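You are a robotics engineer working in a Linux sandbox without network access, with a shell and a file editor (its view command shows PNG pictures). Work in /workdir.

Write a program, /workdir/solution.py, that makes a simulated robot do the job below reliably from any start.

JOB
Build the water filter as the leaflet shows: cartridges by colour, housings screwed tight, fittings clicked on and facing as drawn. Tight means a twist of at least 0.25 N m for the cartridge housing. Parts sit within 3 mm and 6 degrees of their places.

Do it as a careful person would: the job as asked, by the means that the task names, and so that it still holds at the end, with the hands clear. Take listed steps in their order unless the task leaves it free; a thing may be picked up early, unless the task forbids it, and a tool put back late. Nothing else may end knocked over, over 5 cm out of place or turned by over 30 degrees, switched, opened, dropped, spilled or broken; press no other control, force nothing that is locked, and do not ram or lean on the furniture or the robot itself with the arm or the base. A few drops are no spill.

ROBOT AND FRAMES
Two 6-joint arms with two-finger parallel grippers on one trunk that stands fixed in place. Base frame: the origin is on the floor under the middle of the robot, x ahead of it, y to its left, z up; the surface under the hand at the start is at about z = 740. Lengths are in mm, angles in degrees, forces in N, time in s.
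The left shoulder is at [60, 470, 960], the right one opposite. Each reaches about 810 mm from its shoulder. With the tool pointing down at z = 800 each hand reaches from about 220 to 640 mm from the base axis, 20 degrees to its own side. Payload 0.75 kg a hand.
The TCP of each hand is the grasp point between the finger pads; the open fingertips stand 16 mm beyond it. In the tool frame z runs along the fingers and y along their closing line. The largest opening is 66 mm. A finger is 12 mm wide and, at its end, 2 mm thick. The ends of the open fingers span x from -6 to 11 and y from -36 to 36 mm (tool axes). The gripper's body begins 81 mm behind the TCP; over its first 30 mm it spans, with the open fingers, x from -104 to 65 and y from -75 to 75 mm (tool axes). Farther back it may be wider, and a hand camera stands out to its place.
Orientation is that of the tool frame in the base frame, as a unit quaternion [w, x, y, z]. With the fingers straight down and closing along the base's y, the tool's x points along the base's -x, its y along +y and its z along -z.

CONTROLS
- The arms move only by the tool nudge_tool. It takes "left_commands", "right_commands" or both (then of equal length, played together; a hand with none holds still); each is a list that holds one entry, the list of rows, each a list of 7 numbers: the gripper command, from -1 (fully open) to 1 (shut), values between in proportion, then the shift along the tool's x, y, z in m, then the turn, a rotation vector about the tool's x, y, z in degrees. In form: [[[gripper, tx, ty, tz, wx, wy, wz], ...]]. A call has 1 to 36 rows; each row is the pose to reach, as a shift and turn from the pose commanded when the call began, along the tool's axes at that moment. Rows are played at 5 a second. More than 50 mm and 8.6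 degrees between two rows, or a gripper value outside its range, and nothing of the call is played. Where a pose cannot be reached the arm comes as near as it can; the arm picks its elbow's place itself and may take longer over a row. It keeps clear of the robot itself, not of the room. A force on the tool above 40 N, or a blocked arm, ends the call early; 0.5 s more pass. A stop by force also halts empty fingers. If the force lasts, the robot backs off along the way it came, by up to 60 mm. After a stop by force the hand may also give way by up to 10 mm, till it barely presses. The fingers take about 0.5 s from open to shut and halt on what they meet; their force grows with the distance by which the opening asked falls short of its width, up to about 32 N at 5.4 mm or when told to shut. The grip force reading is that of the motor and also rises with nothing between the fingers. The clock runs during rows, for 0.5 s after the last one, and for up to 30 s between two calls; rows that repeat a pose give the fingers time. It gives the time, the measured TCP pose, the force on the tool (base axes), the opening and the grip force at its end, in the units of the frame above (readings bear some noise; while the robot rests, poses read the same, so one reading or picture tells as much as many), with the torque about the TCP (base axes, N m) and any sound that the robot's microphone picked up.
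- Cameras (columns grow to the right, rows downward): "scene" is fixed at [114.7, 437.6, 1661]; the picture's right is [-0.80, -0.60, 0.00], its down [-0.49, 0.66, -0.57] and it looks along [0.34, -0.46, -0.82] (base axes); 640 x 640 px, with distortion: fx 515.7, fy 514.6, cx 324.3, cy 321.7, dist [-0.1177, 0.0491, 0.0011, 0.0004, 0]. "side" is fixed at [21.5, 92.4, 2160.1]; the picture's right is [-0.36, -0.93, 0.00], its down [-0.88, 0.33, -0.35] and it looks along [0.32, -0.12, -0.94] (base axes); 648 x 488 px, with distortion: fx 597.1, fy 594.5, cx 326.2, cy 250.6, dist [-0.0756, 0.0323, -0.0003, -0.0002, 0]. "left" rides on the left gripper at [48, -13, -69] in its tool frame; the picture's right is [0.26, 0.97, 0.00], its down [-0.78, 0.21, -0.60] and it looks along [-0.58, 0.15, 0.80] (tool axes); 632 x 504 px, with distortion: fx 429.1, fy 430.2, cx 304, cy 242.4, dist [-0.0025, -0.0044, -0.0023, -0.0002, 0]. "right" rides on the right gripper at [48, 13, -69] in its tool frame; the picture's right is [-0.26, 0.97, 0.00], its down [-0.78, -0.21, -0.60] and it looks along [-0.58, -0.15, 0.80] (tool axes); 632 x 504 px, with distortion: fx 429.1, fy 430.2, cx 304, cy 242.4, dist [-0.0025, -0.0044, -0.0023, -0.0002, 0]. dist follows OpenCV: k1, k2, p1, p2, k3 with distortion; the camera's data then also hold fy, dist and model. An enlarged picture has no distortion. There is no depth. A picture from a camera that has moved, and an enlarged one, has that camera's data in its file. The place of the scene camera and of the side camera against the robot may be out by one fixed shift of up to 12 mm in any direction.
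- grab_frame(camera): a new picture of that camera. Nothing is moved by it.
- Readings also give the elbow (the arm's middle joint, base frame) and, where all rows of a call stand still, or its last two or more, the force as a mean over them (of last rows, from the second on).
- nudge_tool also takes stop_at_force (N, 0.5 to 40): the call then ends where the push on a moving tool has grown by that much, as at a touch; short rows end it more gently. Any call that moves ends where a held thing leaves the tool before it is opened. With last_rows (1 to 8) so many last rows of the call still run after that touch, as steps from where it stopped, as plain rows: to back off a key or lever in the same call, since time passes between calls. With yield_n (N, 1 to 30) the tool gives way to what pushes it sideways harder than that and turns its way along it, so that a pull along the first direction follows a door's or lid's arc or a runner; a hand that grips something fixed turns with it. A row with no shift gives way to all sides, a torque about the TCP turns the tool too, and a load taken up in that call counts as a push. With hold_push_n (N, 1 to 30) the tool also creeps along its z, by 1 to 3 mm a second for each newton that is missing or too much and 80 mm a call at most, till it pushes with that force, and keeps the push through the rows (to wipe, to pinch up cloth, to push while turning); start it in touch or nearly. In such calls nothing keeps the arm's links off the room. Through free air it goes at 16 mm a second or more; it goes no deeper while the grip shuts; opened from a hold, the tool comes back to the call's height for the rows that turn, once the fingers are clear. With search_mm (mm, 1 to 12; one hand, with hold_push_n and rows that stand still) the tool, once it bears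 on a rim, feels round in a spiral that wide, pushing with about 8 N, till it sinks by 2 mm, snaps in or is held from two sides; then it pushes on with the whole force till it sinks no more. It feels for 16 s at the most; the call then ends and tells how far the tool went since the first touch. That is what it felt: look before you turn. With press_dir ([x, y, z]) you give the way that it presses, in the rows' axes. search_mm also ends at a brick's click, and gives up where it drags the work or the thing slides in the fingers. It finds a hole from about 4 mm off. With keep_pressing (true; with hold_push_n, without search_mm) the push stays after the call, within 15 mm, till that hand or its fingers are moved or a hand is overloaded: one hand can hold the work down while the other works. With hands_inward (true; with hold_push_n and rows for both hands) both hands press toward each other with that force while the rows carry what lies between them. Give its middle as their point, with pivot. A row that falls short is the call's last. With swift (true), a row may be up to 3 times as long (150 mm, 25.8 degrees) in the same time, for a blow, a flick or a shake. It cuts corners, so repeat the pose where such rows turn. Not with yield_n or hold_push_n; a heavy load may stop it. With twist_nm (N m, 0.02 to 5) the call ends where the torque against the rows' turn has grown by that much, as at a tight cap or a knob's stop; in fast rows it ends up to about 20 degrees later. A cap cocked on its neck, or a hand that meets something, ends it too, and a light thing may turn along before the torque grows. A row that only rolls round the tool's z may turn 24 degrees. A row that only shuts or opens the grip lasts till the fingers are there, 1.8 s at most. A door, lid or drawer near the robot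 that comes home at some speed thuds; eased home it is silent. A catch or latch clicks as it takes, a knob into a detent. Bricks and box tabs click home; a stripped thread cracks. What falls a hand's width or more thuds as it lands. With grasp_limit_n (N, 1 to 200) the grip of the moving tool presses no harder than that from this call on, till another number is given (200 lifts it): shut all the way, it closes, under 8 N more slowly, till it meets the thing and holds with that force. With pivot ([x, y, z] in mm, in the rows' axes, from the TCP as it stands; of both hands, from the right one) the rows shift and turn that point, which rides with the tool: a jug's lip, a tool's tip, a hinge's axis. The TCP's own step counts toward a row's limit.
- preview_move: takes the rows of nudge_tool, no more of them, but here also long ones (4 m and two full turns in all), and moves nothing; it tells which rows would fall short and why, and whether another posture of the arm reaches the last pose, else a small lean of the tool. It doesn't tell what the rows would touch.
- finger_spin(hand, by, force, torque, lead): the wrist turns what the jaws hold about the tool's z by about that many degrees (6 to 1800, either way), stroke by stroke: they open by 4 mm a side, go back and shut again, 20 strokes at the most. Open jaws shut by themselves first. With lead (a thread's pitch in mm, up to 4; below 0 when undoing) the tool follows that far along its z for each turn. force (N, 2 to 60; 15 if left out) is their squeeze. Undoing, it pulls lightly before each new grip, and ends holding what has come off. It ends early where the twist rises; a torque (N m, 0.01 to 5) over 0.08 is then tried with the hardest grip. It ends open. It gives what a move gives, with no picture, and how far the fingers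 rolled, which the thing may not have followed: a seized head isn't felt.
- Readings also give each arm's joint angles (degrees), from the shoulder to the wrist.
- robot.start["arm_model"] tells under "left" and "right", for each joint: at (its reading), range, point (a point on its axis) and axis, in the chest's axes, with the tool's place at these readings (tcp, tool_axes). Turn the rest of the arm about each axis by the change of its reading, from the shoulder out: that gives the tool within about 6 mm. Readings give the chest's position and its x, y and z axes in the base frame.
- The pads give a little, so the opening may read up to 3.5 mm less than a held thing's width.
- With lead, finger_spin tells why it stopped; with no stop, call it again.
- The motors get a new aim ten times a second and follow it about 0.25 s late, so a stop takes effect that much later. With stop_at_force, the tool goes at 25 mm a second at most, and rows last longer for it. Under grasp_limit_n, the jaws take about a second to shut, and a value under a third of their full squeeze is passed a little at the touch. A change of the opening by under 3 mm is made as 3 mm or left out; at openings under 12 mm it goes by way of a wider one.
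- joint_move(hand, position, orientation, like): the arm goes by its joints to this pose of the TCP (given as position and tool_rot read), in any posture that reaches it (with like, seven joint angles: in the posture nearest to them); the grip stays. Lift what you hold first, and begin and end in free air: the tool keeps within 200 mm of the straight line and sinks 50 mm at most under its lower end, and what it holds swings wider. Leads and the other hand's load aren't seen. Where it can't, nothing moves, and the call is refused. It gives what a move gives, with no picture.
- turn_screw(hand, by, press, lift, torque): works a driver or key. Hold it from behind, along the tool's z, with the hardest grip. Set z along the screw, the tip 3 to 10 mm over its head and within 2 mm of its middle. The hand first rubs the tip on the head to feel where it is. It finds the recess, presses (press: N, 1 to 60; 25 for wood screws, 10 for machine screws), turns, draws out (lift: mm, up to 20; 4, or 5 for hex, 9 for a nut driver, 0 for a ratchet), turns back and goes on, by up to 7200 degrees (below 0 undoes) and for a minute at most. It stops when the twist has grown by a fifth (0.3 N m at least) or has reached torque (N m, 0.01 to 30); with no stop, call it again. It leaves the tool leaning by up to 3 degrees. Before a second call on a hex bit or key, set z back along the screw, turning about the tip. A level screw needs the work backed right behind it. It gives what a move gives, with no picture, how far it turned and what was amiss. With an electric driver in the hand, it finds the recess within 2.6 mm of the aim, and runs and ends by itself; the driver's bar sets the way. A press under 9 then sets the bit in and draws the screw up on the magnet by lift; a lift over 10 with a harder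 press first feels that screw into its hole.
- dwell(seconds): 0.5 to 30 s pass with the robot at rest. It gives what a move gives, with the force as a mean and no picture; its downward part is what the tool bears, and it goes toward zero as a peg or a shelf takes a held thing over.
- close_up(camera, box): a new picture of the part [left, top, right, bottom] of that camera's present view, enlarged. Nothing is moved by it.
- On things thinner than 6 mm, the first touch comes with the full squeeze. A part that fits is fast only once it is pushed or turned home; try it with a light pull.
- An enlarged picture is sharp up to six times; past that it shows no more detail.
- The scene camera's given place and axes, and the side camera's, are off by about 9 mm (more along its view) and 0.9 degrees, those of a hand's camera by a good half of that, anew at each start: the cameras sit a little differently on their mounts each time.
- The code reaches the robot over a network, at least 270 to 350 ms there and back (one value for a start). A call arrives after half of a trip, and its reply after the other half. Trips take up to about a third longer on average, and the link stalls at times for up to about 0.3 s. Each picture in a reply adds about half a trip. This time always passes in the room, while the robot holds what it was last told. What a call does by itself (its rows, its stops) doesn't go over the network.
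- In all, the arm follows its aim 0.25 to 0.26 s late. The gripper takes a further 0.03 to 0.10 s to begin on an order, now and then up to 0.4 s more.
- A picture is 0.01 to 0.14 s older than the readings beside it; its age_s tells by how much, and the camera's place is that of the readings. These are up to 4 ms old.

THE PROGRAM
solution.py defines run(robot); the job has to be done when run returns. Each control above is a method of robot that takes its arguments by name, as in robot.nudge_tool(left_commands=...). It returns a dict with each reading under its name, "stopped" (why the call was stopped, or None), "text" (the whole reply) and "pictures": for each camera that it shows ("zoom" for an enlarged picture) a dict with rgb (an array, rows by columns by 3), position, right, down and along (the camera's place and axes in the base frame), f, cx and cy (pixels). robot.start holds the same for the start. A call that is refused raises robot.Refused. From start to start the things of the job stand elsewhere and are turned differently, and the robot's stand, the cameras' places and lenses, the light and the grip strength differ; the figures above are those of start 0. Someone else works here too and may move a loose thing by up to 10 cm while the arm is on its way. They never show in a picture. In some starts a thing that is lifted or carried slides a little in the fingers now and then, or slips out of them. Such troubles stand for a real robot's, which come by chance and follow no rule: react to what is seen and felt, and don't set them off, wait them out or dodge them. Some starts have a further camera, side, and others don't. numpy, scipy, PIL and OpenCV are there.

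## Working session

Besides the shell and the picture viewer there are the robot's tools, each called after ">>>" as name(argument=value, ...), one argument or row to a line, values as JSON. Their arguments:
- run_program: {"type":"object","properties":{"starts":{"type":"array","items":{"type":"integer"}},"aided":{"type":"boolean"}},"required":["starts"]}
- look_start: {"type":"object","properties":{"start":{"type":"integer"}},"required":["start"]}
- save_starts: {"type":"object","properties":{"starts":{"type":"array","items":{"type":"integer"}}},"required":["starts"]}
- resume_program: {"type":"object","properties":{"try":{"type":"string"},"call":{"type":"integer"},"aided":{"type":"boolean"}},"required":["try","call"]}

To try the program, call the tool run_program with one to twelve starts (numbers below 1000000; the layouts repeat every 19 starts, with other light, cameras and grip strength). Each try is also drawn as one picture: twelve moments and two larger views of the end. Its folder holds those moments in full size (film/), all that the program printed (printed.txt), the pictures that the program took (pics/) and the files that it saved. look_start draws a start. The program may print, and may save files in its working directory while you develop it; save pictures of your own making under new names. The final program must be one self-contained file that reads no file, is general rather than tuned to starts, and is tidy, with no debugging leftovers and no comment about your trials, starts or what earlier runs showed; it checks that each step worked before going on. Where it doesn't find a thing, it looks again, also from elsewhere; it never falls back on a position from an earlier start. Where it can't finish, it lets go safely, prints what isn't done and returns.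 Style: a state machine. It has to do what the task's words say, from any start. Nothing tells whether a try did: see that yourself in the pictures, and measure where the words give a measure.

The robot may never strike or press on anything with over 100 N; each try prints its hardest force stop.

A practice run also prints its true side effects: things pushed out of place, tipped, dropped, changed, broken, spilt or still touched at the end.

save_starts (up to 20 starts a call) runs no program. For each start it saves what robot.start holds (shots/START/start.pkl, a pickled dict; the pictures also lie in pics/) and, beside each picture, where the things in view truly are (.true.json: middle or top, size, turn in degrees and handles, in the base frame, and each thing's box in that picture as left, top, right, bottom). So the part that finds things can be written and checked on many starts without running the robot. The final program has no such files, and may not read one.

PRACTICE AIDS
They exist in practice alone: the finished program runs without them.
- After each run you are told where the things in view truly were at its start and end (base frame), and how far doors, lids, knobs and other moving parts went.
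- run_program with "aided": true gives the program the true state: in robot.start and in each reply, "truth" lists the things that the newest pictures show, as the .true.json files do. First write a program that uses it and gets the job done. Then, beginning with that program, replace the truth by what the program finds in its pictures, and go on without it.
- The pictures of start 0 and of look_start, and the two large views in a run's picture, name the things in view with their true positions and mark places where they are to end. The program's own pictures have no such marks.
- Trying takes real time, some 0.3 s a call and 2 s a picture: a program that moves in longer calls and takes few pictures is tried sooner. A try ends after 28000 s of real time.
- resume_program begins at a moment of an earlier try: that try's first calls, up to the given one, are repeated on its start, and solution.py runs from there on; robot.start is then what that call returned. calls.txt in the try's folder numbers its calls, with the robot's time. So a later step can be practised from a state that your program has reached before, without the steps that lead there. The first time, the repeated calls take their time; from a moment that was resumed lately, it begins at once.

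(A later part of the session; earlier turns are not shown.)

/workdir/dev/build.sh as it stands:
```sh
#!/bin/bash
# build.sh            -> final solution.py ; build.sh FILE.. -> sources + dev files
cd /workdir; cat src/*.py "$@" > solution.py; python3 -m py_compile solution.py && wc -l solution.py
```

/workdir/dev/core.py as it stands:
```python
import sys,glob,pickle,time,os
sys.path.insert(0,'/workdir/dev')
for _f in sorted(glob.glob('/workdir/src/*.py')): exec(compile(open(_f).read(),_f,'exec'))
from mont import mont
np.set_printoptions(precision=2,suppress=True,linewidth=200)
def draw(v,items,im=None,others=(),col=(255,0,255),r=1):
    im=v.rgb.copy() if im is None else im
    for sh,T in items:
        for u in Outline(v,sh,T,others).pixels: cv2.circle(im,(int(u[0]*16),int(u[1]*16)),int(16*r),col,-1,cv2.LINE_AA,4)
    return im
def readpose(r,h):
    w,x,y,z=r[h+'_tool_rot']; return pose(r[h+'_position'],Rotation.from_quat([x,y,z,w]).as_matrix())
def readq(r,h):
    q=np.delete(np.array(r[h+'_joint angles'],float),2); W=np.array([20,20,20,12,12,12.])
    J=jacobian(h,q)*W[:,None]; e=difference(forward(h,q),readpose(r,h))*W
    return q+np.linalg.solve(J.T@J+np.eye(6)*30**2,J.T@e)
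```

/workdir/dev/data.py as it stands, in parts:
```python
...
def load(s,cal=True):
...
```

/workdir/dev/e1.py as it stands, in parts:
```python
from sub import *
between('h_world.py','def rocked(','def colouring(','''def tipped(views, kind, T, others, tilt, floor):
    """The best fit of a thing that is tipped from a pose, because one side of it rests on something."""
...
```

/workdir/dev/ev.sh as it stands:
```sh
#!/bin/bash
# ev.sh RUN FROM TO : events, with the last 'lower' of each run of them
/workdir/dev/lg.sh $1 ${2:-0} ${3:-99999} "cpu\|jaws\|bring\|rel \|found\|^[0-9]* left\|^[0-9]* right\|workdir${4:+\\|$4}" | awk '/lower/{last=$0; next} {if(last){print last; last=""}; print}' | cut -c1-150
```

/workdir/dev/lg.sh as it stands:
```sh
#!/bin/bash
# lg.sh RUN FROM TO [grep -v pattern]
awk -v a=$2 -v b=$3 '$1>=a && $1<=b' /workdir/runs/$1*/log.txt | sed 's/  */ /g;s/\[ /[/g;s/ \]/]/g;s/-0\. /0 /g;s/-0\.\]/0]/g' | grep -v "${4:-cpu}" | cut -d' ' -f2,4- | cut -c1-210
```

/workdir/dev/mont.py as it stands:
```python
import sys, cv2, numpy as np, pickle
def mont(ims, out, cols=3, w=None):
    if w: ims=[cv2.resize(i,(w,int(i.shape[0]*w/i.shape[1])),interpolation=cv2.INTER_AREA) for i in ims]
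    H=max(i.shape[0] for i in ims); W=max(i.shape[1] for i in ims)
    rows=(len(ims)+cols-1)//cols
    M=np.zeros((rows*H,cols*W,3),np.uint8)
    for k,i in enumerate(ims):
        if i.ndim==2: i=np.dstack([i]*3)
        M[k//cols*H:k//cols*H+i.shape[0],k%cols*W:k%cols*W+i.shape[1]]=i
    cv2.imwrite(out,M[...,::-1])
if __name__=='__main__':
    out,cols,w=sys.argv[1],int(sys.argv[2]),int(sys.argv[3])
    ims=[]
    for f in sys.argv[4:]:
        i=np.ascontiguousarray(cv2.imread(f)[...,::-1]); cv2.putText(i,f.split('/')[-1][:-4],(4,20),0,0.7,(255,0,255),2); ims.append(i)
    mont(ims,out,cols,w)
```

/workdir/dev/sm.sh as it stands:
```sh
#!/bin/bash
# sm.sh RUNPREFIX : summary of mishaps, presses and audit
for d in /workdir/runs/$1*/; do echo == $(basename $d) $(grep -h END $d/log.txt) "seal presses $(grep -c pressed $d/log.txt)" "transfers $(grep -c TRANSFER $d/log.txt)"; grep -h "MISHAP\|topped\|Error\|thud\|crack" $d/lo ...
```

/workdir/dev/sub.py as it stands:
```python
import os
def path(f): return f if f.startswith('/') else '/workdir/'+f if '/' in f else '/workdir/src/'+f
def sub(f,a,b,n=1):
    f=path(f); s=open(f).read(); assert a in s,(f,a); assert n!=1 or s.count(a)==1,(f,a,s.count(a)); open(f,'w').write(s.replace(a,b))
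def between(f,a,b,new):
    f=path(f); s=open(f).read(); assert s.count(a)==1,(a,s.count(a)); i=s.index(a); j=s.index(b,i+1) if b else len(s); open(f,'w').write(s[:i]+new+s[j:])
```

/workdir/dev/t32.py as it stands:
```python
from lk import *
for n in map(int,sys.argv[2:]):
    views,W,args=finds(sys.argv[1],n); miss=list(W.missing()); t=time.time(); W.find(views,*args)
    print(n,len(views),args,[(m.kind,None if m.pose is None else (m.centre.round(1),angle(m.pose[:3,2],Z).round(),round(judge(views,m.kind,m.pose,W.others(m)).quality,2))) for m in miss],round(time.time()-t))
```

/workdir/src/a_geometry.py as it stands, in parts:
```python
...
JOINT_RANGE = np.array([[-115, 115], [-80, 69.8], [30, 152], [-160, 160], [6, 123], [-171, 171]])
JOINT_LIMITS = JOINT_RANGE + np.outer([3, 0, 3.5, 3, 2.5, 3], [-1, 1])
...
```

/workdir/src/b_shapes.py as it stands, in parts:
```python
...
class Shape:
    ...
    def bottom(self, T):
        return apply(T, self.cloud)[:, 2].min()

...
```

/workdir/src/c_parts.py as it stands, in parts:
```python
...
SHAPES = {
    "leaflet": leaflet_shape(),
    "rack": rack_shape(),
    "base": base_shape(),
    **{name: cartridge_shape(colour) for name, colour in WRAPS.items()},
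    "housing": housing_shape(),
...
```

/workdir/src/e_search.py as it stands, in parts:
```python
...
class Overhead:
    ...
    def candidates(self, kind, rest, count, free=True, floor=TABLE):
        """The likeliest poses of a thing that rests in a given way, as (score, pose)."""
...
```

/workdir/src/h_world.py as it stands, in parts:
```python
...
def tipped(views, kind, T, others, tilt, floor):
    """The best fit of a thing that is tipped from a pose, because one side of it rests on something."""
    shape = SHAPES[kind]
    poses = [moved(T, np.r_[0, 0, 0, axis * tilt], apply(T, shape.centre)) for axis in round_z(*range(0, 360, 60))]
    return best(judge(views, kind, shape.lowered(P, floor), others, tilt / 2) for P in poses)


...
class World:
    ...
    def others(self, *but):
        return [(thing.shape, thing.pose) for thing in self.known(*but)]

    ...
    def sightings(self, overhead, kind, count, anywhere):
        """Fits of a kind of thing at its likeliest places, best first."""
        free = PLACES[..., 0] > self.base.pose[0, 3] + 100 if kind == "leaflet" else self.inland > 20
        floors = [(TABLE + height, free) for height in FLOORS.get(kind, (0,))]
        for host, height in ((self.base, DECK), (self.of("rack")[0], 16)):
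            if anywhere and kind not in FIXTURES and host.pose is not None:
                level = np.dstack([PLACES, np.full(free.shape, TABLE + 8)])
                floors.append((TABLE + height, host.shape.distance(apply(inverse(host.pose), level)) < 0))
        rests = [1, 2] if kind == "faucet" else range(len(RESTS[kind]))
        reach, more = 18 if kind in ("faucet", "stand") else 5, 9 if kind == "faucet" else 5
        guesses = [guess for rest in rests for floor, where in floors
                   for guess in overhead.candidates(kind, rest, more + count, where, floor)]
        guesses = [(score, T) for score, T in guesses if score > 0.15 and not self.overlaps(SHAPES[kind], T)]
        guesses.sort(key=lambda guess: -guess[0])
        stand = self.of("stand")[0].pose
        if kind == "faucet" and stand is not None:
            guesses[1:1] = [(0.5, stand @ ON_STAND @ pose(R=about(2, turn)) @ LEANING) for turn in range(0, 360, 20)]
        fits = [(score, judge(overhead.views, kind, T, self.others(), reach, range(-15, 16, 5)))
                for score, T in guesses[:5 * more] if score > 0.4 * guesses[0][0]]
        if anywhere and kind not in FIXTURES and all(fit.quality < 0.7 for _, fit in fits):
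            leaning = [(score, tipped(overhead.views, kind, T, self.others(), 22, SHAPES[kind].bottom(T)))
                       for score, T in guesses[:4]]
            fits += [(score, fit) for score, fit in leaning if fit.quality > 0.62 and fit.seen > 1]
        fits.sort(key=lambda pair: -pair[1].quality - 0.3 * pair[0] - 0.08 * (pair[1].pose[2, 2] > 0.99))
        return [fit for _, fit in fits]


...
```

```bash
cd /workdir/dev && python3 - <<'EOF'
from sub import *
sub('h_world.py','''            leaning = [(score, tipped(overhead.views, kind, T, self.others(), 22, SHAPES[kind].bottom(T)))
                       for score, T in guesses[:4]]
''','''            raised = [(*guess, floor) for rest in rests for floor, where in floors
                      for guess in overhead.candidates(kind, rest, 2, where, floor + 10)]
            leaning = [(score, tipped(overhead.views, kind, T, self.others(), 22, floor))
                       for score, T, floor in sorted(raised, key=lambda guess: -guess[0])[:4] if score > 0.15]
''')
EOF
python3 t32.py 046_start42 192 254 307 368; cd ..; cat > dev/cfg.json <<'EOF'
{"mishaps":4,"seats":1,"audit":0,"resume":"/workdir/runs/046_start42/c0145.pkl"}
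EOF
dev/build.sh dev/h.py; sed -n 140,147p runs/046_start42/calls.txt | cut -c1-100
```

```text
192 4 (True, 0.62) [('seal', (array([497.1, -98.5, 783. ]), np.float64(23.0), np.float64(0.94)))] 3
254 28 (True, 0.48) [('seal', (array([496.5, -98.3, 782.7]), np.float64(23.0), np.float64(0.94)))] 4
307 4 (True, 0.62) [('seal', None)] 0
368 28 (True, 0.48) [('seal', (array([497.1, -98.7, 783. ]), np.float64(22.0), np.float64(0.92)))] 3
2761 solution.py
140 343.2 s nudge_tool
141 345.1 s nudge_tool
142 345.5 s grab_frame
143 353.8 s nudge_tool
144 355.6 s nudge_tool
145 356.0 s grab_frame
146 364.9 s nudge_tool
147 371.1 s nudge_tool
```

>>> resume_program(
  try="046_start42",
  call=145,
)

```text
start 42: the program ran to its end; ended at 392 s after 20 calls; force stops 0; side effects: none; picture: runs/047_start42/film.png
truly, at the start (base frame, mm): water filter base middle [490.0, -200.0, 770.0], turned -90.0 degrees; housing seal middle [521.0, 242.0, 766.0], turned -90.0 degrees; sediment cartridge middle [298.0, 69.0, 782.0], turned 114.0 degrees; cartridge plug middle [601.0, 107.0, 750.0], turned -84.0 degrees; housing seal middle [521.0, 174.0, 766.0], turned -90.0 degrees; carbon cartridge middle [315.0, -26.0, 782.0], turned -178.0 degrees; cartridge plug middle [371.0, 220.0, 750.0], turned 22.0 degrees; housing seal middle [521.0, 106.0, 766.0], turned -90.0 degrees; resin cartridge middle [369.0, 92.0, 782.0], turned -80.0 degrees; cartridge plug middle [347.0, 145.0, 750.0], turned 102.0 degrees; inlet strainer middle [637.0, 21.0, 751.0], turned 43.0 degrees; chrome collar middle [433.0, -644.0, 744.0], turned -147.0 degrees; chrome collar middle [587.0, -279.0, 744.0], turned 170.0 degrees; cartridge housing middle [648.0, -446.0, 768.0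], turned 76.0 degrees; cartridge housing middle [668.0, -546.0, 768.0], turned -152.0 degrees; cartridge housing middle [463.0, -435.0, 796.0], turned -71.0 degrees
truly, at the end (base frame, mm): water filter base middle [489.0, -200.0, 770.0], turned -90.0 degrees; housing seal middle [521.0, 242.0, 766.0], turned -90.0 degrees; sediment cartridge middle [298.0, 69.0, 782.0], turned 114.0 degrees; cartridge plug middle [601.0, 107.0, 750.0], turned -84.0 degrees; housing seal middle [489.0, -116.0, 772.0], turned -84.0 degrees; carbon cartridge middle [315.0, -26.0, 782.0], turned -178.0 degrees; cartridge plug middle [371.0, 220.0, 750.0], turned 22.0 degrees; housing seal middle [521.0, 106.0, 766.0], turned -90.0 degrees; resin cartridge middle [369.0, 92.0, 782.0], turned -80.0 degrees; cartridge plug middle [347.0, 145.0, 750.0], turned 102.0 degrees; inlet strainer middle [637.0, 21.0, 751.0], turned 43.0 degrees; chrome collar middle [433.0, -644.0, 744.0], turned -147.0 degrees; chrome collar middle [587.0, -279.0, 744.0], turned 170.0 degrees; cartridge housing middle [648.0, -446.0, 768.0], turned 76.0 degrees; cartridge housing middle [668.0, -546.0, 768.0], turned -152.0 degrees; cartridge housing middle [463.0, -435.0, 796.0], turned -71.0 degrees
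Not done: step 2: seal, step 2: seal, step 3: sediment, step 3: carbon, step 3: resin, step 4: plug, step 4: plug, step 4: plug, step 5: housing, step 5: housing, step 5: housing, step 6: strainer, step 7: elbow, step 7: gauge, step 8: collar, step 8: collar, step 9: faucet, step 9: cap.
seated 1 of 19 calls 165
```

```bash
cd /workdir && dev/lg.sh 047 0 999; cat > dev/cfg.json <<'EOF'
{"mishaps":4,"seats":1,"audit":0,"resume":"/workdir/runs/046_start42/c0183.pkl"}
EOF
```

```text
0 /workdir/runs/047_start42
145 PRESS
146 jaws 66.0 -> 66.0 [-0.6 -0.7 -0.7]
149 host base q0.97 s0.28 n1 [-0.7 0. -0.1 0 0.1 0.2]
155 centred right lean 10 line 5 finger r 28.1 [2.9 6.4 2.8] [-14.1 -7.9 2.6]
156 host base q0.93 s0.32 n1 [-0.6 -0.1 -0.4 -0.1 0.2 0.3]
156 check seal False q0.95 s0.63 [-0.4 -0.1 9.3 2. -19.2 2.5]
156 PRESS
157 jaws 48 -> 48.0 [0.5 -0.7 1.6]
160 host base q0.98 s0.26 n1 [-0.3 0.1 -0.2 -0.1 0.1 0.3]
164 pressed F13 right lean 10 line 173 [-2.2 0.2 6.3] [4.4 3.4 17.2]
165 host base q0.97 s0.31 n1 [-1.1 -0.4 -0.5 -0.1 0.2 0.3]
165 check seal True q1.00 s0.40 [0.1 0.7 -0.3 -0.4 0.2 0.]
165 END seated 1 mishaps 0
```

>>> resume_program(
  try="046_start42",
  call=183,
)

```text
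start 42: the program ran to its end; ended at 718 s after 107 calls; force stops 0; side effects: none; picture: runs/048_start42/film.png
truly, at the start (base frame, mm): water filter base middle [490.0, -200.0, 770.0], turned -90.0 degrees; housing seal middle [521.0, 242.0, 766.0], turned -90.0 degrees; sediment cartridge middle [298.0, 69.0, 782.0], turned 114.0 degrees; cartridge plug middle [601.0, 107.0, 750.0], turned -84.0 degrees; housing seal middle [521.0, 174.0, 766.0], turned -90.0 degrees; carbon cartridge middle [315.0, -26.0, 782.0], turned -178.0 degrees; cartridge plug middle [371.0, 220.0, 750.0], turned 22.0 degrees; housing seal middle [521.0, 106.0, 766.0], turned -90.0 degrees; resin cartridge middle [369.0, 92.0, 782.0], turned -80.0 degrees; cartridge plug middle [347.0, 145.0, 750.0], turned 102.0 degrees; inlet strainer middle [637.0, 21.0, 751.0], turned 43.0 degrees; chrome collar middle [433.0, -644.0, 744.0], turned -147.0 degrees; chrome collar middle [587.0, -279.0, 744.0], turned 170.0 degrees; cartridge housing middle [648.0, -446.0, 768.0], turned 76.0 degrees; cartridge housing middle [668.0, -546.0, 768.0], turned -152.0 degrees; cartridge housing middle [463.0, -435.0, 796.0], turned -71.0 degrees
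truly, at the end (base frame, mm): water filter base middle [489.0, -200.0, 770.0], turned -90.0 degrees; housing seal middle [521.0, 242.0, 766.0], turned -90.0 degrees; sediment cartridge middle [298.0, 69.0, 782.0], turned 114.0 degrees; cartridge plug middle [601.0, 107.0, 750.0], turned -84.0 degrees; housing seal middle [489.0, -117.0, 772.0], turned 24.0 degrees; carbon cartridge middle [350.0, -724.0, 782.0], turned 123.0 degrees; cartridge plug middle [371.0, 220.0, 750.0], turned 22.0 degrees; housing seal middle [521.0, 106.0, 766.0], turned -90.0 degrees; resin cartridge middle [369.0, 92.0, 782.0], turned -80.0 degrees; cartridge plug middle [347.0, 145.0, 750.0], turned 102.0 degrees; inlet strainer middle [637.0, 21.0, 751.0], turned 43.0 degrees; chrome collar middle [433.0, -644.0, 744.0], turned -147.0 degrees; chrome collar middle [587.0, -279.0, 744.0], turned 170.0 degrees; cartridge housing middle [648.0, -446.0, 768.0], turned 76.0 degrees; cartridge housing middle [668.0, -546.0, 768.0], turned -152.0 degrees; cartridge housing middle [463.0, -435.0, 796.0], turned -71.0 degrees
Setback: the arm fell short.
Not done: step 2: seal, step 2: seal, step 3: sediment, step 3: carbon, step 3: resin, step 4: plug, step 4: plug, step 4: plug, step 5: housing, step 5: housing, step 5: housing, step 6: strainer, step 7: elbow, step 7: gauge, step 8: collar, step 8: collar, step 9: faucet, step 9: cap.
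seated 1 of 19 calls 290
```

```bash
cd /workdir && dev/ev.sh 048 0 999 "host\|load" | cut -c1-250; grep '!!' runs/048*/log.txt | cut -c1-400
```

```text
183 SEARCH
186 !! right hand out of reach, approached as far as the arm can: row 2 (row 2: joint 6 at its end (1 is at the shoulder); short by 9.0 mm and 4.0 deg
186 MISHAP search the arm fell short
186 RECOVER
192 locate q0.81 s0.77 [-0.4 0.3 -0.1 0 0. 0.2] 
192 SEARCH
254 locate q0.74 s1.80 [-1. 0.1 0.3 -0.2 0.1 0.2] 
254 check seal False q0.58 s0.12 [-4.8 3.4 9.2 -20.1 -16.3 -0.2]
254 find [('seal', [486.0, -106.0, 783.0])]
254 PRESS
268 centred right lean 10 line 7 finger r 29.2 [4.3 -0.7 2.7] [-5.6 -3.5 1.5]
269 check seal False q0.98 s0.70 [-0.2 0.3 9.1 -21.6 -3. 101.8]
269 PRESS
277 pressed F13 right lean 11 line 1 [1.7 1.9 13.4] [5.1 3.8 19.2]
278 check seal False q0.98 s0.39 [-0.5 -0.6 3.9 -0.5 1.3 0.]
278 PRESS
289 pressed F16 right lean 10 line 176 [-2.7 0.1 4.1] [4. 2.1 19.7]
290 check seal True q1.00 s0.40 [-0.2 -0.8 -0.1 0 0.2 0.]
290 END seated 1 mishaps 1
 186   453    !!  right hand out of reach, approached as far as the arm can: row 2 (row 2: joint 6 at its end (1 is at the shoulder); short by 9.0 mm and 4.0 degrees)
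```

```bash
cd /workdir/dev && python3 - <<'EOF'
from lk import *
for h,k,t,a0,aims,q0,q,ok,F,M in pickle.load(open(glob.glob('/workdir/runs/048*/fr.pkl')[0],'rb'))[:4]:
    print(h,k,ok,'a0',a0,'q0',q0,'aims',aims[:3],aims[-1],'q',q)
print(JOINT_RANGE.T,JOINT_LIMITS.T)
EOF
grep -n "JOINT_RANGE =\|JOINT_LIMITS =" -A3 ../src/a_geometry.py; grep -n "def joint_margin" -A6 ../src/a_geometry.py
```

```text
right 184 True a0 [ -3.65  57.45  38.26  57.56 111.78  65.99] q0 [ -3.49  58.2   38.39  57.21 111.77  66.11] aims [[ -3.34  55.1   38.6   57.67 111.58  65.98]
 [ -0.61  54.37  41.89  57.94 107.86  65.2 ]
 [  2.11  53.64  45.18  58.21 104.15  64.43]] [  4.83  52.91  48.47  58.47 100.43  63.66] q [ 42.23  45.6   53.65 -25.69  33.96 160.2 ]
right 186 False a0 [ 23.44  47.66  51.1   16.78  67.29 111.43] q0 [ 42.23  45.6   53.65 -25.69  33.96 160.2 ] aims [[ 26.1   46.9   51.48  10.71  62.47 118.38]
 [ 28.77  46.13  51.86   4.65  57.65 125.33]
 [ 31.43  45.37  52.25  -1.42  52.83 132.27]] [ 27.33  -0.97 125.56  64.05  20.97  93.34] q [ 45.65  50.97  43.05 -40.8   41.29 174.8 ]
right 187 True a0 [ 45.65  49.06  42.72 -40.99  41.1  174.8 ] q0 [ 45.65  50.97  43.05 -40.8   41.29 174.8 ] aims [[ 45.65  49.06  42.72 -40.99  41.1  174.8 ]] [ 45.65  49.06  42.72 -40.99  41.1  174.8 ] q [ 45.66  51.06  42.85 -40.88  41.35 174.8 ]
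right 188 True a0 [ 45.65  49.06  42.72 -40.99  41.1  174.8 ] q0 [ 45.66  51.06  42.85 -40.88  41.35 174.8 ] aims [[ 45.51  47.69  42.98 -40.95  41.37 174.67]
 [ 44.8   46.33  44.68 -37.08  45.99 169.56]
 [ 44.08  44.97  46.37 -33.2   50.6  164.44]] [ 39.11  35.44  58.26  -6.09  82.93 128.65] q [ 39.62  39.62  57.72  -6.1   82.76 129.31]
[[-115.   -80.    30.  -160.     6.  -171. ]
 [ 115.    69.8  152.   160.   123.   171. ]] [[-118.   -80.    26.5 -163.     3.5 -174. ]
 [ 118.    69.8  155.5  163.   125.5  174. ]]
132:JOINT_RANGE = np.array([[-115, 115], [-80, 69.8], [30, 152], [-160, 160], [6, 123], [-171, 171]])
133:JOINT_LIMITS = JOINT_RANGE + np.outer([3, 0, 3.5, 3, 2.5, 3], [-1, 1])
134-
135-
136-def chain(hand, q):
175:def joint_margin(q):
176-    """How far the joints are from the ends of their working range."""
177-    margin = np.minimum(q - JOINT_RANGE[:, 0], JOINT_RANGE[:, 1] - q).min(-1)
178-    return np.nan_to_num(margin, nan=-99.0)
```

```bash
cd /workdir && echo '{"mishaps":8}' > dev/cfg.json && dev/build.sh dev/h.py
```

```text
2761 solution.py
```

>>> run_program(
  starts=[66,48,49,50,51,55],
)

```text
start 66: the program ran to its end; ended at 2639 s after 1105 calls; force stops 0; side effects: none; picture: runs/049_start66/film.png
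truly, at the start (base frame, mm): water filter base middle [517.0, -49.0, 770.0], turned -91.0 degrees; housing seal middle [636.0, 367.0, 766.0], turned -104.0 degrees; sediment cartridge middle [333.0, 172.0, 782.0], turned -174.0 degrees; cartridge plug middle [387.0, 141.0, 750.0], turned -124.0 degrees; housing seal middle [619.0, 301.0, 766.0], turned -104.0 degrees; carbon cartridge middle [320.0, -19.0, 782.0], turned -68.0 degrees; cartridge plug middle [613.0, 79.0, 750.0], turned 140.0 degrees; housing seal middle [603.0, 235.0, 766.0], turned -104.0 degrees; resin cartridge middle [449.0, 176.0, 782.0], turned 42.0 degrees; cartridge plug middle [309.0, 77.0, 750.0], turned -149.0 degrees; inlet strainer middle [347.0, 249.0, 751.0], turned -30.0 degrees; chrome collar middle [380.0, -505.0, 744.0], turned 165.0 degrees; chrome collar middle [515.0, -287.0, 744.0], turned -109.0 degrees; cartridge housing middle [641.0, -205.0, 796.0], turned -94.0 degrees; cartridge housing middle [749.0, -331.0, 768.0], turned -50.0 degrees; cartridge housing middle [398.0, -189.0, 796.0], turned -75.0 degrees
truly, at the end (base frame, mm): water filter base middle [514.0, -51.0, 770.0], turned -91.0 degrees; housing seal middle [512.0, -135.0, 772.0], turned -138.0 degrees; sediment cartridge middle [516.0, 34.0, 827.0], turned -144.0 degrees; cartridge plug middle [514.0, -50.0, 870.0], turned -107.0 degrees; housing seal middle [514.0, -51.0, 772.0], turned -69.0 degrees; carbon cartridge middle [514.0, -50.0, 827.0], turned 30.0 degrees; cartridge plug middle [512.0, -134.0, 870.0], turned 30.0 degrees; housing seal middle [516.0, 33.0, 772.0], turned -77.0 degrees; resin cartridge middle [512.0, -134.0, 827.0], turned 121.0 degrees; cartridge plug middle [516.0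, 34.0, 870.0], turned 61.0 degrees; inlet strainer middle [547.0, 101.0, 783.0], turned -173.0 degrees; chrome collar middle [541.0, -203.0, 774.0], turned 3.0 degrees; chrome collar middle [481.0, -202.0, 774.0], turned 170.0 degrees; cartridge housing middle [516.0, 33.0, 831.0], turned -44.0 degrees; cartridge housing middle [512.0, -135.0, 831.0], turned -129.0 degrees; cartridge housing middle [514.0, -51.0, 831.0], turned -130.0 degrees
The water filter is built.
seated 19 of 19 calls 1105

start 48: the program ran to its end; ended at 2615 s after 1166 calls; force stops 0; side effects: none; picture: runs/049_start48/film.png
truly, at the start (base frame, mm): water filter base middle [490.0, -100.0, 770.0], turned -90.0 degrees; housing seal middle [537.0, 284.0, 766.0], turned -91.0 degrees; sediment cartridge middle [275.0, 135.0, 782.0], turned 70.0 degrees; cartridge plug middle [403.0, 90.0, 750.0], turned -173.0 degrees; housing seal middle [535.0, 216.0, 766.0], turned -91.0 degrees; carbon cartridge middle [289.0, -100.0, 782.0], turned -153.0 degrees; cartridge plug middle [370.0, 145.0, 750.0], turned 96.0 degrees; housing seal middle [534.0, 148.0, 766.0], turned -91.0 degrees; resin cartridge middle [371.0, 223.0, 782.0], turned 123.0 degrees; cartridge plug middle [633.0, 111.0, 750.0], turned 58.0 degrees; inlet strainer middle [282.0, 226.0, 751.0], turned 84.0 degrees; chrome collar middle [571.0, -491.0, 744.0], turned 82.0 degrees; chrome collar middle [363.0, -81.0, 744.0], turned -179.0 degrees; cartridge housing middle [590.0, -364.0, 768.0], turned -113.0 degrees; cartridge housing middle [655.0, -506.0, 768.0], turned -67.0 degrees; cartridge housing middle [362.0, -256.0, 796.0], turned -113.0 degrees
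truly, at the end (base frame, mm): water filter base middle [484.0, -102.0, 770.0], turned -90.0 degrees; housing seal middle [484.0, -102.0, 772.0], turned -30.0 degrees; sediment cartridge middle [485.0, -18.0, 827.0], turned 41.0 degrees; cartridge plug middle [484.0, -18.0, 870.0], turned 138.0 degrees; housing seal middle [485.0, -18.0, 772.0], turned -28.0 degrees; carbon cartridge middle [484.0, -102.0, 827.0], turned 114.0 degrees; cartridge plug middle [484.0, -102.0, 870.0], turned 95.0 degrees; housing seal middle [484.0, -186.0, 772.0], turned -38.0 degrees; resin cartridge middle [484.0, -186.0, 827.0], turned -136.0 degrees; cartridge plug middle [484.0, -186.0, 870.0], turned -22.0 degrees; inlet strainer middle [515.0, 50.0, 783.0], turned -67.0 degrees; chrome collar middle [454.0, -254.0, 774.0], turned 72.0 degrees; chrome collar middle [514.0, -254.0, 774.0], turned -157.0 degrees; cartridge housing middle [484.0, -102.0, 831.0], turned -179.0 degrees; cartridge housing middle [484.0, -186.0, 831.0], turned -119.0 degrees; cartridge housing middle [485.0, -18.0, 831.0], turned -132.0 degrees
The water filter is built.
seated 19 of 19 calls 1166

start 49: the program ran to its end; ended at 1477 s after 628 calls; force stops 1, the hardest at 40 N; side effects: none; picture: runs/049_start49/film.png
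truly, at the start (base frame, mm): water filter base middle [490.0, 0.0, 770.0], turned -90.0 degrees; housing seal middle [576.0, 376.0, 766.0], turned -94.0 degrees; sediment cartridge middle [389.0, 243.0, 782.0], turned -84.0 degrees; cartridge plug middle [376.0, 332.0, 750.0], turned 167.0 degrees; housing seal middle [571.0, 308.0, 766.0], turned -94.0 degrees; carbon cartridge middle [311.0, 99.0, 782.0], turned -122.0 degrees; cartridge plug middle [273.0, 332.0, 750.0], turned -148.0 degrees; housing seal middle [565.0, 241.0, 766.0], turned -94.0 degrees; resin cartridge middle [396.0, 404.0, 782.0], turned -54.0 degrees; cartridge plug middle [606.0, 74.0, 750.0], turned -138.0 degrees; inlet strainer middle [622.0, 164.0, 751.0], turned 171.0 degrees; chrome collar middle [488.0, -404.0, 744.0], turned -82.0 degrees; chrome collar middle [697.0, -427.0, 744.0], turned 115.0 degrees; cartridge housing middle [619.0, -208.0, 768.0], turned 65.0 degrees; cartridge housing middle [676.0, -318.0, 768.0], turned 6.0 degrees; cartridge housing middle [387.0, -243.0, 796.0], turned -84.0 degrees
truly, at the end (base frame, mm): water filter base middle [489.0, 0.0, 770.0], turned -90.0 degrees; housing seal middle [488.0, 84.0, 772.0], turned -93.0 degrees; sediment cartridge middle [488.0, 84.0, 827.0], turned -175.0 degrees; cartridge plug middle [490.0, -83.0, 870.0], turned -162.0 degrees; housing seal middle [489.0, 0.0, 772.0], turned -44.0 degrees; carbon cartridge middle [489.0, 1.0, 827.0], turned -152.0 degrees; cartridge plug middle [488.0, 84.0, 870.0], turned -79.0 degrees; housing seal middle [489.0, -84.0, 772.0], turned -84.0 degrees; resin cartridge middle [489.0, -83.0, 827.0], turned -165.0 degrees; cartridge plug middle [489.0, 1.0, 870.0],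 turned 151.0 degrees; inlet strainer middle [622.0, 164.0, 751.0], turned 171.0 degrees; chrome collar middle [488.0, -404.0, 744.0], turned -82.0 degrees; chrome collar middle [697.0, -427.0, 744.0], turned 115.0 degrees; cartridge housing middle [488.0, 84.0, 831.0], turned 99.0 degrees; cartridge housing middle [588.0, -525.0, 767.0], turned -31.0 degrees; cartridge housing middle [489.0, 0.0, 831.0], turned -32.0 degrees
Setback: the plug is not where it was.
Setback: the housing is not seen in the fingers.
Setback: the hand is held up.
Setback: the hand is held up.
Setback: the hand is held up.
Setback: the hand is held up.
Setback: the hand is held up.
Setback: the hand is held up.
Setback: stopped in row 5 (right hand): the force on the tool passed its limit at 40 N (the readings are from after the stop); the commanded pose is now the measured one.
Setback: the hand is held up.
Setback: the hand is held up.
Setback: the hand is held up.
Not done: step 5: housing, step 6: strainer, step 7: elbow, step 7: gauge, step 8: collar, step 8: collar, step 9: faucet, step 9: cap.
seated 11 of 19 calls 628

start 50: the program ran to its end; ended at 3051 s after 1170 calls; force stops 0; side effects: none; picture: runs/049_start50/film.png
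truly, at the start (base frame, mm): water filter base middle [525.0, -140.0, 770.0], turned -92.0 degrees; housing seal middle [593.0, 281.0, 766.0], turned -68.0 degrees; sediment cartridge middle [385.0, -7.0, 782.0], turned 132.0 degrees; cartridge plug middle [378.0, 273.0, 750.0], turned -104.0 degrees; housing seal middle [619.0, 218.0, 766.0], turned -68.0 degrees; carbon cartridge middle [419.0, -105.0, 782.0], turned 127.0 degrees; cartridge plug middle [672.0, -133.0, 750.0], turned -96.0 degrees; housing seal middle [644.0, 155.0, 766.0], turned -68.0 degrees; resin cartridge middle [363.0, 147.0, 782.0], turned 144.0 degrees; cartridge plug middle [363.0, 213.0, 750.0], turned -112.0 degrees; inlet strainer middle [626.0, -98.0, 751.0], turned 162.0 degrees; chrome collar middle [344.0, -425.0, 744.0], turned 10.0 degrees; chrome collar middle [644.0, -266.0, 744.0], turned -30.0 degrees; cartridge housing middle [697.0, -450.0, 768.0], turned -26.0 degrees; cartridge housing middle [735.0, -556.0, 768.0], turned -9.0 degrees; cartridge housing middle [483.0, -388.0, 796.0], turned -65.0 degrees
truly, at the end (base frame, mm): water filter base middle [521.0, -142.0, 770.0], turned -93.0 degrees; housing seal middle [521.0, -143.0, 772.0], turned -169.0 degrees; sediment cartridge middle [525.0, -59.0, 827.0], turned -148.0 degrees; cartridge plug middle [525.0, -59.0, 870.0], turned -68.0 degrees; housing seal middle [516.0, -226.0, 772.0], turned -151.0 degrees; carbon cartridge middle [521.0, -142.0, 827.0], turned 162.0 degrees; cartridge plug middle [516.0, -226.0, 870.0], turned -60.0 degrees; housing seal middle [526.0, -59.0, 772.0], turned -72.0 degrees; resin cartridge middle [516.0, -226.0, 827.0], turned 150.0 degrees; cartridge plug middle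 [520.0, -142.0, 870.0], turned 23.0 degrees; inlet strainer middle [669.0, -49.0, 748.0], turned 145.0 degrees; chrome collar middle [344.0, -425.0, 744.0], turned 10.0 degrees; chrome collar middle [644.0, -266.0, 744.0], turned -30.0 degrees; cartridge housing middle [521.0, -142.0, 831.0], turned 167.0 degrees; cartridge housing middle [516.0, -226.0, 831.0], turned -70.0 degrees; cartridge housing middle [526.0, -58.0, 831.0], turned -39.0 degrees
Setback: the strainer is not where it was.
Setback: stopped in row 6 (right hand): the held thing left the tool; the commanded pose is now the measured one.
Setback: there is no way to move the strainer.
Setback: there is no way to move the strainer.
Setback: there is no way to move the strainer.
Setback: there is no way to move the strainer.
Setback: there is no way to move the strainer.
Setback: there is no way to move the strainer.
Not done: step 6: strainer, step 7: elbow, step 7: gauge, step 8: collar, step 8: collar, step 9: faucet, step 9: cap.
seated 12 of 19 calls 1170

start 51: the program ran to its end; ended at 2577 s after 1079 calls; force stops 0; side effects: none; picture: runs/049_start51/film.png
truly, at the start (base frame, mm): water filter base middle [509.0, 66.0, 770.0], turned -81.0 degrees; housing seal middle [503.0, 486.0, 766.0], turned -86.0 degrees; sediment cartridge middle [335.0, 238.0, 782.0], turned 15.0 degrees; cartridge plug middle [307.0, 290.0, 750.0], turned 77.0 degrees; housing seal middle [508.0, 418.0, 766.0], turned -86.0 degrees; carbon cartridge middle [295.0, 139.0, 782.0], turned 33.0 degrees; cartridge plug middle [700.0, 322.0, 750.0], turned 70.0 degrees; housing seal middle [512.0, 350.0, 766.0], turned -86.0 degrees; resin cartridge middle [352.0, 443.0, 782.0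], turned 73.0 degrees; cartridge plug middle [376.0, 144.0, 750.0], turned 152.0 degrees; inlet strainer middle [659.0, 113.0, 751.0], turned -63.0 degrees; chrome collar middle [535.0, -277.0, 744.0], turned -91.0 degrees; chrome collar middle [280.0, -102.0, 744.0], turned -129.0 degrees; cartridge housing middle [581.0, -179.0, 768.0], turned 3.0 degrees; cartridge housing middle [581.0, -389.0, 768.0], turned 81.0 degrees; cartridge housing middle [453.0, -228.0, 796.0], turned -95.0 degrees
truly, at the end (base frame, mm): water filter base middle [506.0, 66.0, 770.0], turned -80.0 degrees; housing seal middle [492.0, 149.0, 772.0], turned -48.0 degrees; sediment cartridge middle [492.0, 149.0, 827.0], turned -86.0 degrees; cartridge plug middle [492.0, 149.0, 870.0], turned 93.0 degrees; housing seal middle [520.0, -16.0, 772.0], turned 114.0 degrees; carbon cartridge middle [506.0, 66.0, 827.0], turned -97.0 degrees; cartridge plug middle [506.0, 66.0, 870.0], turned 79.0 degrees; housing seal middle [507.0, 66.0, 772.0], turned -30.0 degrees; resin cartridge middle [521.0, -17.0, 827.0], turned -63.0 degrees; cartridge plug middle [521.0, -17.0, 870.0], turned 41.0 degrees; inlet strainer middle [510.0, 221.0, 783.0], turned -93.0 degrees; chrome collar middle [561.0, -78.0, 774.0], turned 57.0 degrees; chrome collar middle [503.0, -89.0, 774.0], turned 10.0 degrees; cartridge housing middle [492.0, 149.0, 831.0], turned 64.0 degrees; cartridge housing middle [506.0, 66.0, 831.0], turned -174.0 degrees; cartridge housing middle [520.0, -17.0, 831.0], turned 146.0 degrees
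Setback: the plug does not go on.
Setback: the plug is not where it was.
Setback: stopped in row 6 (right hand): the held thing left the tool; the commanded pose is now the measured one.
The water filter is built.
seated 19 of 19 calls 1079

start 55: the program ran to its end; ended at 2526 s after 1057 calls; force stops 0; side effects: none; picture: runs/049_start55/film.png
truly, at the start (base frame, mm): water filter base middle [540.0, -50.0, 770.0], turned -90.0 degrees; housing seal middle [565.0, 378.0, 766.0], turned -70.0 degrees; sediment cartridge middle [421.0, 204.0, 782.0], turned 172.0 degrees; cartridge plug middle [675.0, 82.0, 750.0], turned -2.0 degrees; housing seal middle [588.0, 314.0, 766.0], turned -70.0 degrees; carbon cartridge middle [440.0, 145.0, 782.0], turned -177.0 degrees; cartridge plug middle [297.0, 148.0, 750.0], turned -57.0 degrees; housing seal middle [611.0, 250.0, 766.0], turned -70.0 degrees; resin cartridge middle [369.0, 334.0, 782.0], turned -133.0 degrees; cartridge plug middle [629.0, 77.0, 750.0], turned -73.0 degrees; inlet strainer middle [451.0, -132.0, 751.0], turned 61.0 degrees; chrome collar middle [441.0, -489.0, 744.0], turned 5.0 degrees; chrome collar middle [435.0, 46.0, 744.0], turned -104.0 degrees; cartridge housing middle [664.0, -285.0, 768.0], turned -108.0 degrees; cartridge housing middle [651.0, -439.0, 768.0], turned 129.0 degrees; cartridge housing middle [530.0, -315.0, 796.0], turned -88.0 degrees
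truly, at the end (base frame, mm): water filter base middle [533.0, -51.0, 770.0], turned -90.0 degrees; housing seal middle [533.0, -135.0, 772.0], turned 70.0 degrees; sediment cartridge middle [533.0, 33.0, 827.0], turned 103.0 degrees; cartridge plug middle [534.0, -51.0, 870.0], turned -22.0 degrees; housing seal middle [533.0, 33.0, 772.0], turned -43.0 degrees; carbon cartridge middle [534.0, -51.0, 827.0], turned 63.0 degrees; cartridge plug middle [534.0, 33.0, 870.0], turned -6.0 degrees; housing seal middle [533.0, -51.0, 772.0], turned -71.0 degrees; resin cartridge middle [534.0, -135.0, 827.0], turned -92.0 degrees; cartridge plug middle [534.0, -135.0, 870.0], turned -95.0 degrees; inlet strainer middle [563.0, 101.0, 783.0], turned 25.0 degrees; chrome collar middle [564.0, -203.0, 774.0], turned 45.0 degrees; chrome collar middle [504.0, -203.0, 774.0], turned -78.0 degrees; cartridge housing middle [533.0, -135.0, 831.0], turned -139.0 degrees; cartridge housing middle [533.0, -51.0, 831.0], turned -176.0 degrees; cartridge housing middle [533.0, 33.0, 831.0], turned -17.0 degrees
The water filter is built.
seated 19 of 19 calls 1057
```

```bash
cd /workdir; dev/sm.sh 049 | grep -v "topped\|hand is held\|no way"; dev/lg.sh 049_start49 560 640 "cpu" | cut -c1-170
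```

```text
== 049_start48 1166 2614 END seated 19 mishaps 0 seal presses 3 transfers 27
cap q0.82 d0.3 z0.6 yaw -0. | faucet q0.78 d1.1 z0.4 yaw 0.2 | gauge q0.79 d0.6 z-0.9 yaw -0.4 | elbow q0.91 d0.6 z-1. yaw -1.8 | 
== 049_start49 628 1476 END seated 11 mishaps 12 seal presses 0 transfers 16
 148 377 MISHAP pick the plug is not where it was
 561 1356 MISHAP pick the housing is not seen in the fingers

== 049_start50 1170 3050 END seated 12 mishaps 8 seal presses 0 transfers 19
 193 494 MISHAP pick the strainer is not where it was

== 049_start51 1079 2577 END seated 19 mishaps 3 seal presses 2 transfers 27
 287 650 MISHAP mount the plug does not go on
 298 675 MISHAP set_down the plug is not where it was
cap q0.86 d0.4 z0.5 yaw -0. | faucet q0.77 d0.2 z0.2 yaw 0.4 | gauge q0.78 d0.9 z-1. yaw 0.3 | elbow q0.88 d0.8 z-1.2 yaw -1.1 | 
== 049_start55 1057 2526 END seated 19 mishaps 0 seal presses 3 transfers 26
cap q0.80 d0.7 z-0.9 yaw -0. | faucet q0.76 d0.3 z-0.6 yaw -0. | gauge q0.81 d0.8 z-0.9 yaw -0.9 | elbow q0.83 d1.4 z-1.5 yaw 0.1 | 
== 049_start66 1105 2639 END seated 19 mishaps 0 seal presses 1 transfers 29
cap q0.87 d0.5 z0.2 yaw -0. | faucet q0.71 d0.4 z-0.2 yaw 0.5 | gauge q0.81 d0.6 z0.1 yaw -0.7 | elbow q0.84 d0.8 z0.1 yaw -0.1 | 
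561 load housing q0.09/0.39 s0.77 [0. 0. 0. 0. 0. 0.] w 48.4
561 MISHAP pick the housing is not seen in the fingers
561 RECOVER
564 load housing q0.19/0.35 s0.80 [0. 0. 0. 0 0. 0] w 46.7
566 MISHAP set_down the hand is held up
566 RECOVER
570 load housing q0.15/0.36 s0.77 [0. 0. 0. 0 0 0] w 46.7
572 MISHAP set_down the hand is held up
572 RECOVER
576 load housing q0.22/0.39 s0.91 [0. 0. 0. 0 0. 0.] w 46.7
578 MISHAP set_down the hand is held up
578 RECOVER
582 load housing q0.17/0.35 s0.91 [0. 0. 0. 0 0. 0.] w 46.7
584 MISHAP set_down the hand is held up
584 RECOVER
588 load housing q0.22/0.29 s0.76 [0. 0. 0. 0 0 0] w 47.0
590 MISHAP set_down the hand is held up
590 RECOVER
594 load housing q0.21/0.35 s1.00 [0. 0. 0. 0 0 0] w 47.3
596 MISHAP set_down the hand is held up
596 RECOVER
600 load housing q0.20/0.44 s0.88 [0. 0. 0. 0. 0. 0.] w 47.6
602 !! stopped in row 5 (right hand): the force on the tool passed its limit at 40 N (the readings are from after the stop); the commanded pose is now the measured one
602 MISHAP set_down stopped in row 5 (right hand): the force on the tool passed its limit at 40 N (the readings are from after the stop); the commanded pose is now the me
602 RECOVER
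606 load housing q0.18/0.35 s0.78 [0. 0. 0. 0 0 0] w 47.6
608 MISHAP set_down the hand is held up
608 RECOVER
612 load housing q0.25/0.41 s0.94 [0. 0. 0. 0 0. 0.] w 47.6
614 MISHAP set_down the hand is held up
614 RECOVER
618 load housing q0.25/0.37 s0.80 [0. 0. 0. 0 0. 0] w 47.6
620 MISHAP set_down the hand is held up
620 RECOVER
623 jaws 59.6 -> 59.4 [-0.2 0.1 0.2]
628 locate q0.79 s0.66 [0.7 -2.4 0.3 0.1 0 -0.2] moved
628 END seated 11 mishaps 12
```

```bash
cd /workdir && dev/lg.sh 049_start49 548 561 | cut -c1-170; R=runs/049_start49; ls $R/p05[4-7]*; python3 dev/mont.py v/a.png 3 520 $(ls $R/p05[5-7]* | head -5) $R/p0618look_housing.jpg; dev/ev.sh 049_start50 180 215 "host\|load"; dev/ev.sh 049_start50 800 1000 "host\|turn" | cut -c1-140 | tail -32
```

```text
548 jaws 62.0 -> 61.5 [0. -0.6 -0.4]
550 observe housing q0.62 s0.60 n11 [-5.6 1.8 -2.5 -0.1 0 -0.8]
550 TRANSFER housing right from [574. -522. 765.] tilt 90 at 54 lean 35 w 50.5 -> SEAT [490. -83. 779.] tilt 0 lean 55 cost 2.1
551 jaws 62.0 -> 61.5 [0.9 -0.7 1.7]
553 observe housing q0.76 s0.83 n11 [-1.8 -2.3 1.6 0.3 7.8 1.5]
559 jaws 0 -> 49.9 [-0.6 -0.6 -0.5]
561 load housing q0.09/0.39 s0.77 [0. 0. 0. 0. 0. 0.] w 48.4
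561 MISHAP pick the housing is not seen in the fingers
561 RECOVER
runs/049_start49/p0542look_housing.jpg
runs/049_start49/p0544look_housing.jpg
runs/049_start49/p0550obs_housing.jpg
runs/049_start49/p0553obs_housing.jpg
runs/049_start49/p0561look_housing.jpg
runs/049_start49/p0564look_housing.jpg
runs/049_start49/p0570look_housing.jpg
runs/049_start49/p0576look_housing.jpg
186 lower -2.0 F0.0 [0.6 0.1 -0.7 0. -0.1 -0.2] F [0.9 0.7 7.] w 34.6
190 check sediment True q0.92 s1.00 [0.7 -0.5 -0.6 0.1 0.1 0.]
190 TRANSFER strainer right from [625. -108. 751.] tilt 0 at 20 lean 35 w 19.6 -> table [412. 64. 739.] tilt 0 lean 35 cost 6.5
193 observe strainer q0.31 s1.00 n5 [28.8 31.8 -0.4 65. 68.4 126.3]
193 MISHAP pick the strainer is not where it was
193 RECOVER
200 locate q0.77 s0.87 [0.4 0.6 -0.4 0.1 -0.1 0.1] 
200 SEARCH
209 locate q0.72 s1.03 [0.3 0.3 -0.9 0.3 -0.2 0.3] 
209 find [('strainer', [670.0, -59.0, 747.0])]
209 TRANSFER carbon right from [419. -111. 782.] tilt 0 at 68 lean 5 w 36 -> SEAT [524. -148. 785.] tilt 0 lean 5 cost 0.0
212 observe carbon q0.67 s1.00 n4 [-1. -0.6 0.1 -0.1 0.3 -0.2]
803 locate q0.74 s0.69 [-1. 0.1 -0.3 0.1 0.1 -0.1] 
803 SEARCH
864 locate q0.80 s1.68 [-0.2 1. 0. 0.1 0.1 0.1] 
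864 check strainer False q0.19 s0.10 [0.8 -0.4 0.3 0 0.1 0.]
864 find [('strainer', [670.0, -59.0, 747.0])]
864 MISHAP choose there is no way to move the strainer
864 RECOVER
870 locate q0.85 s0.68 [0. 0.6 -0.3 -0.1 -0.2 -0.1] 
870 SEARCH
964 locate q0.71 s2.15 [-1.2 0.5 -0.1 -0.4 0.1 0.] 
964 check strainer False q0.16 s0.08 [0. -0.1 0.6 0 0.2 0.]
964 find [('strainer', [671.0, -59.0, 746.0])]
964 MISHAP choose there is no way to move the strainer
964 RECOVER
970 locate q0.83 s0.80 [-0.5 0.5 0. 0.1 0.2 0.] 
970 SEARCH
```

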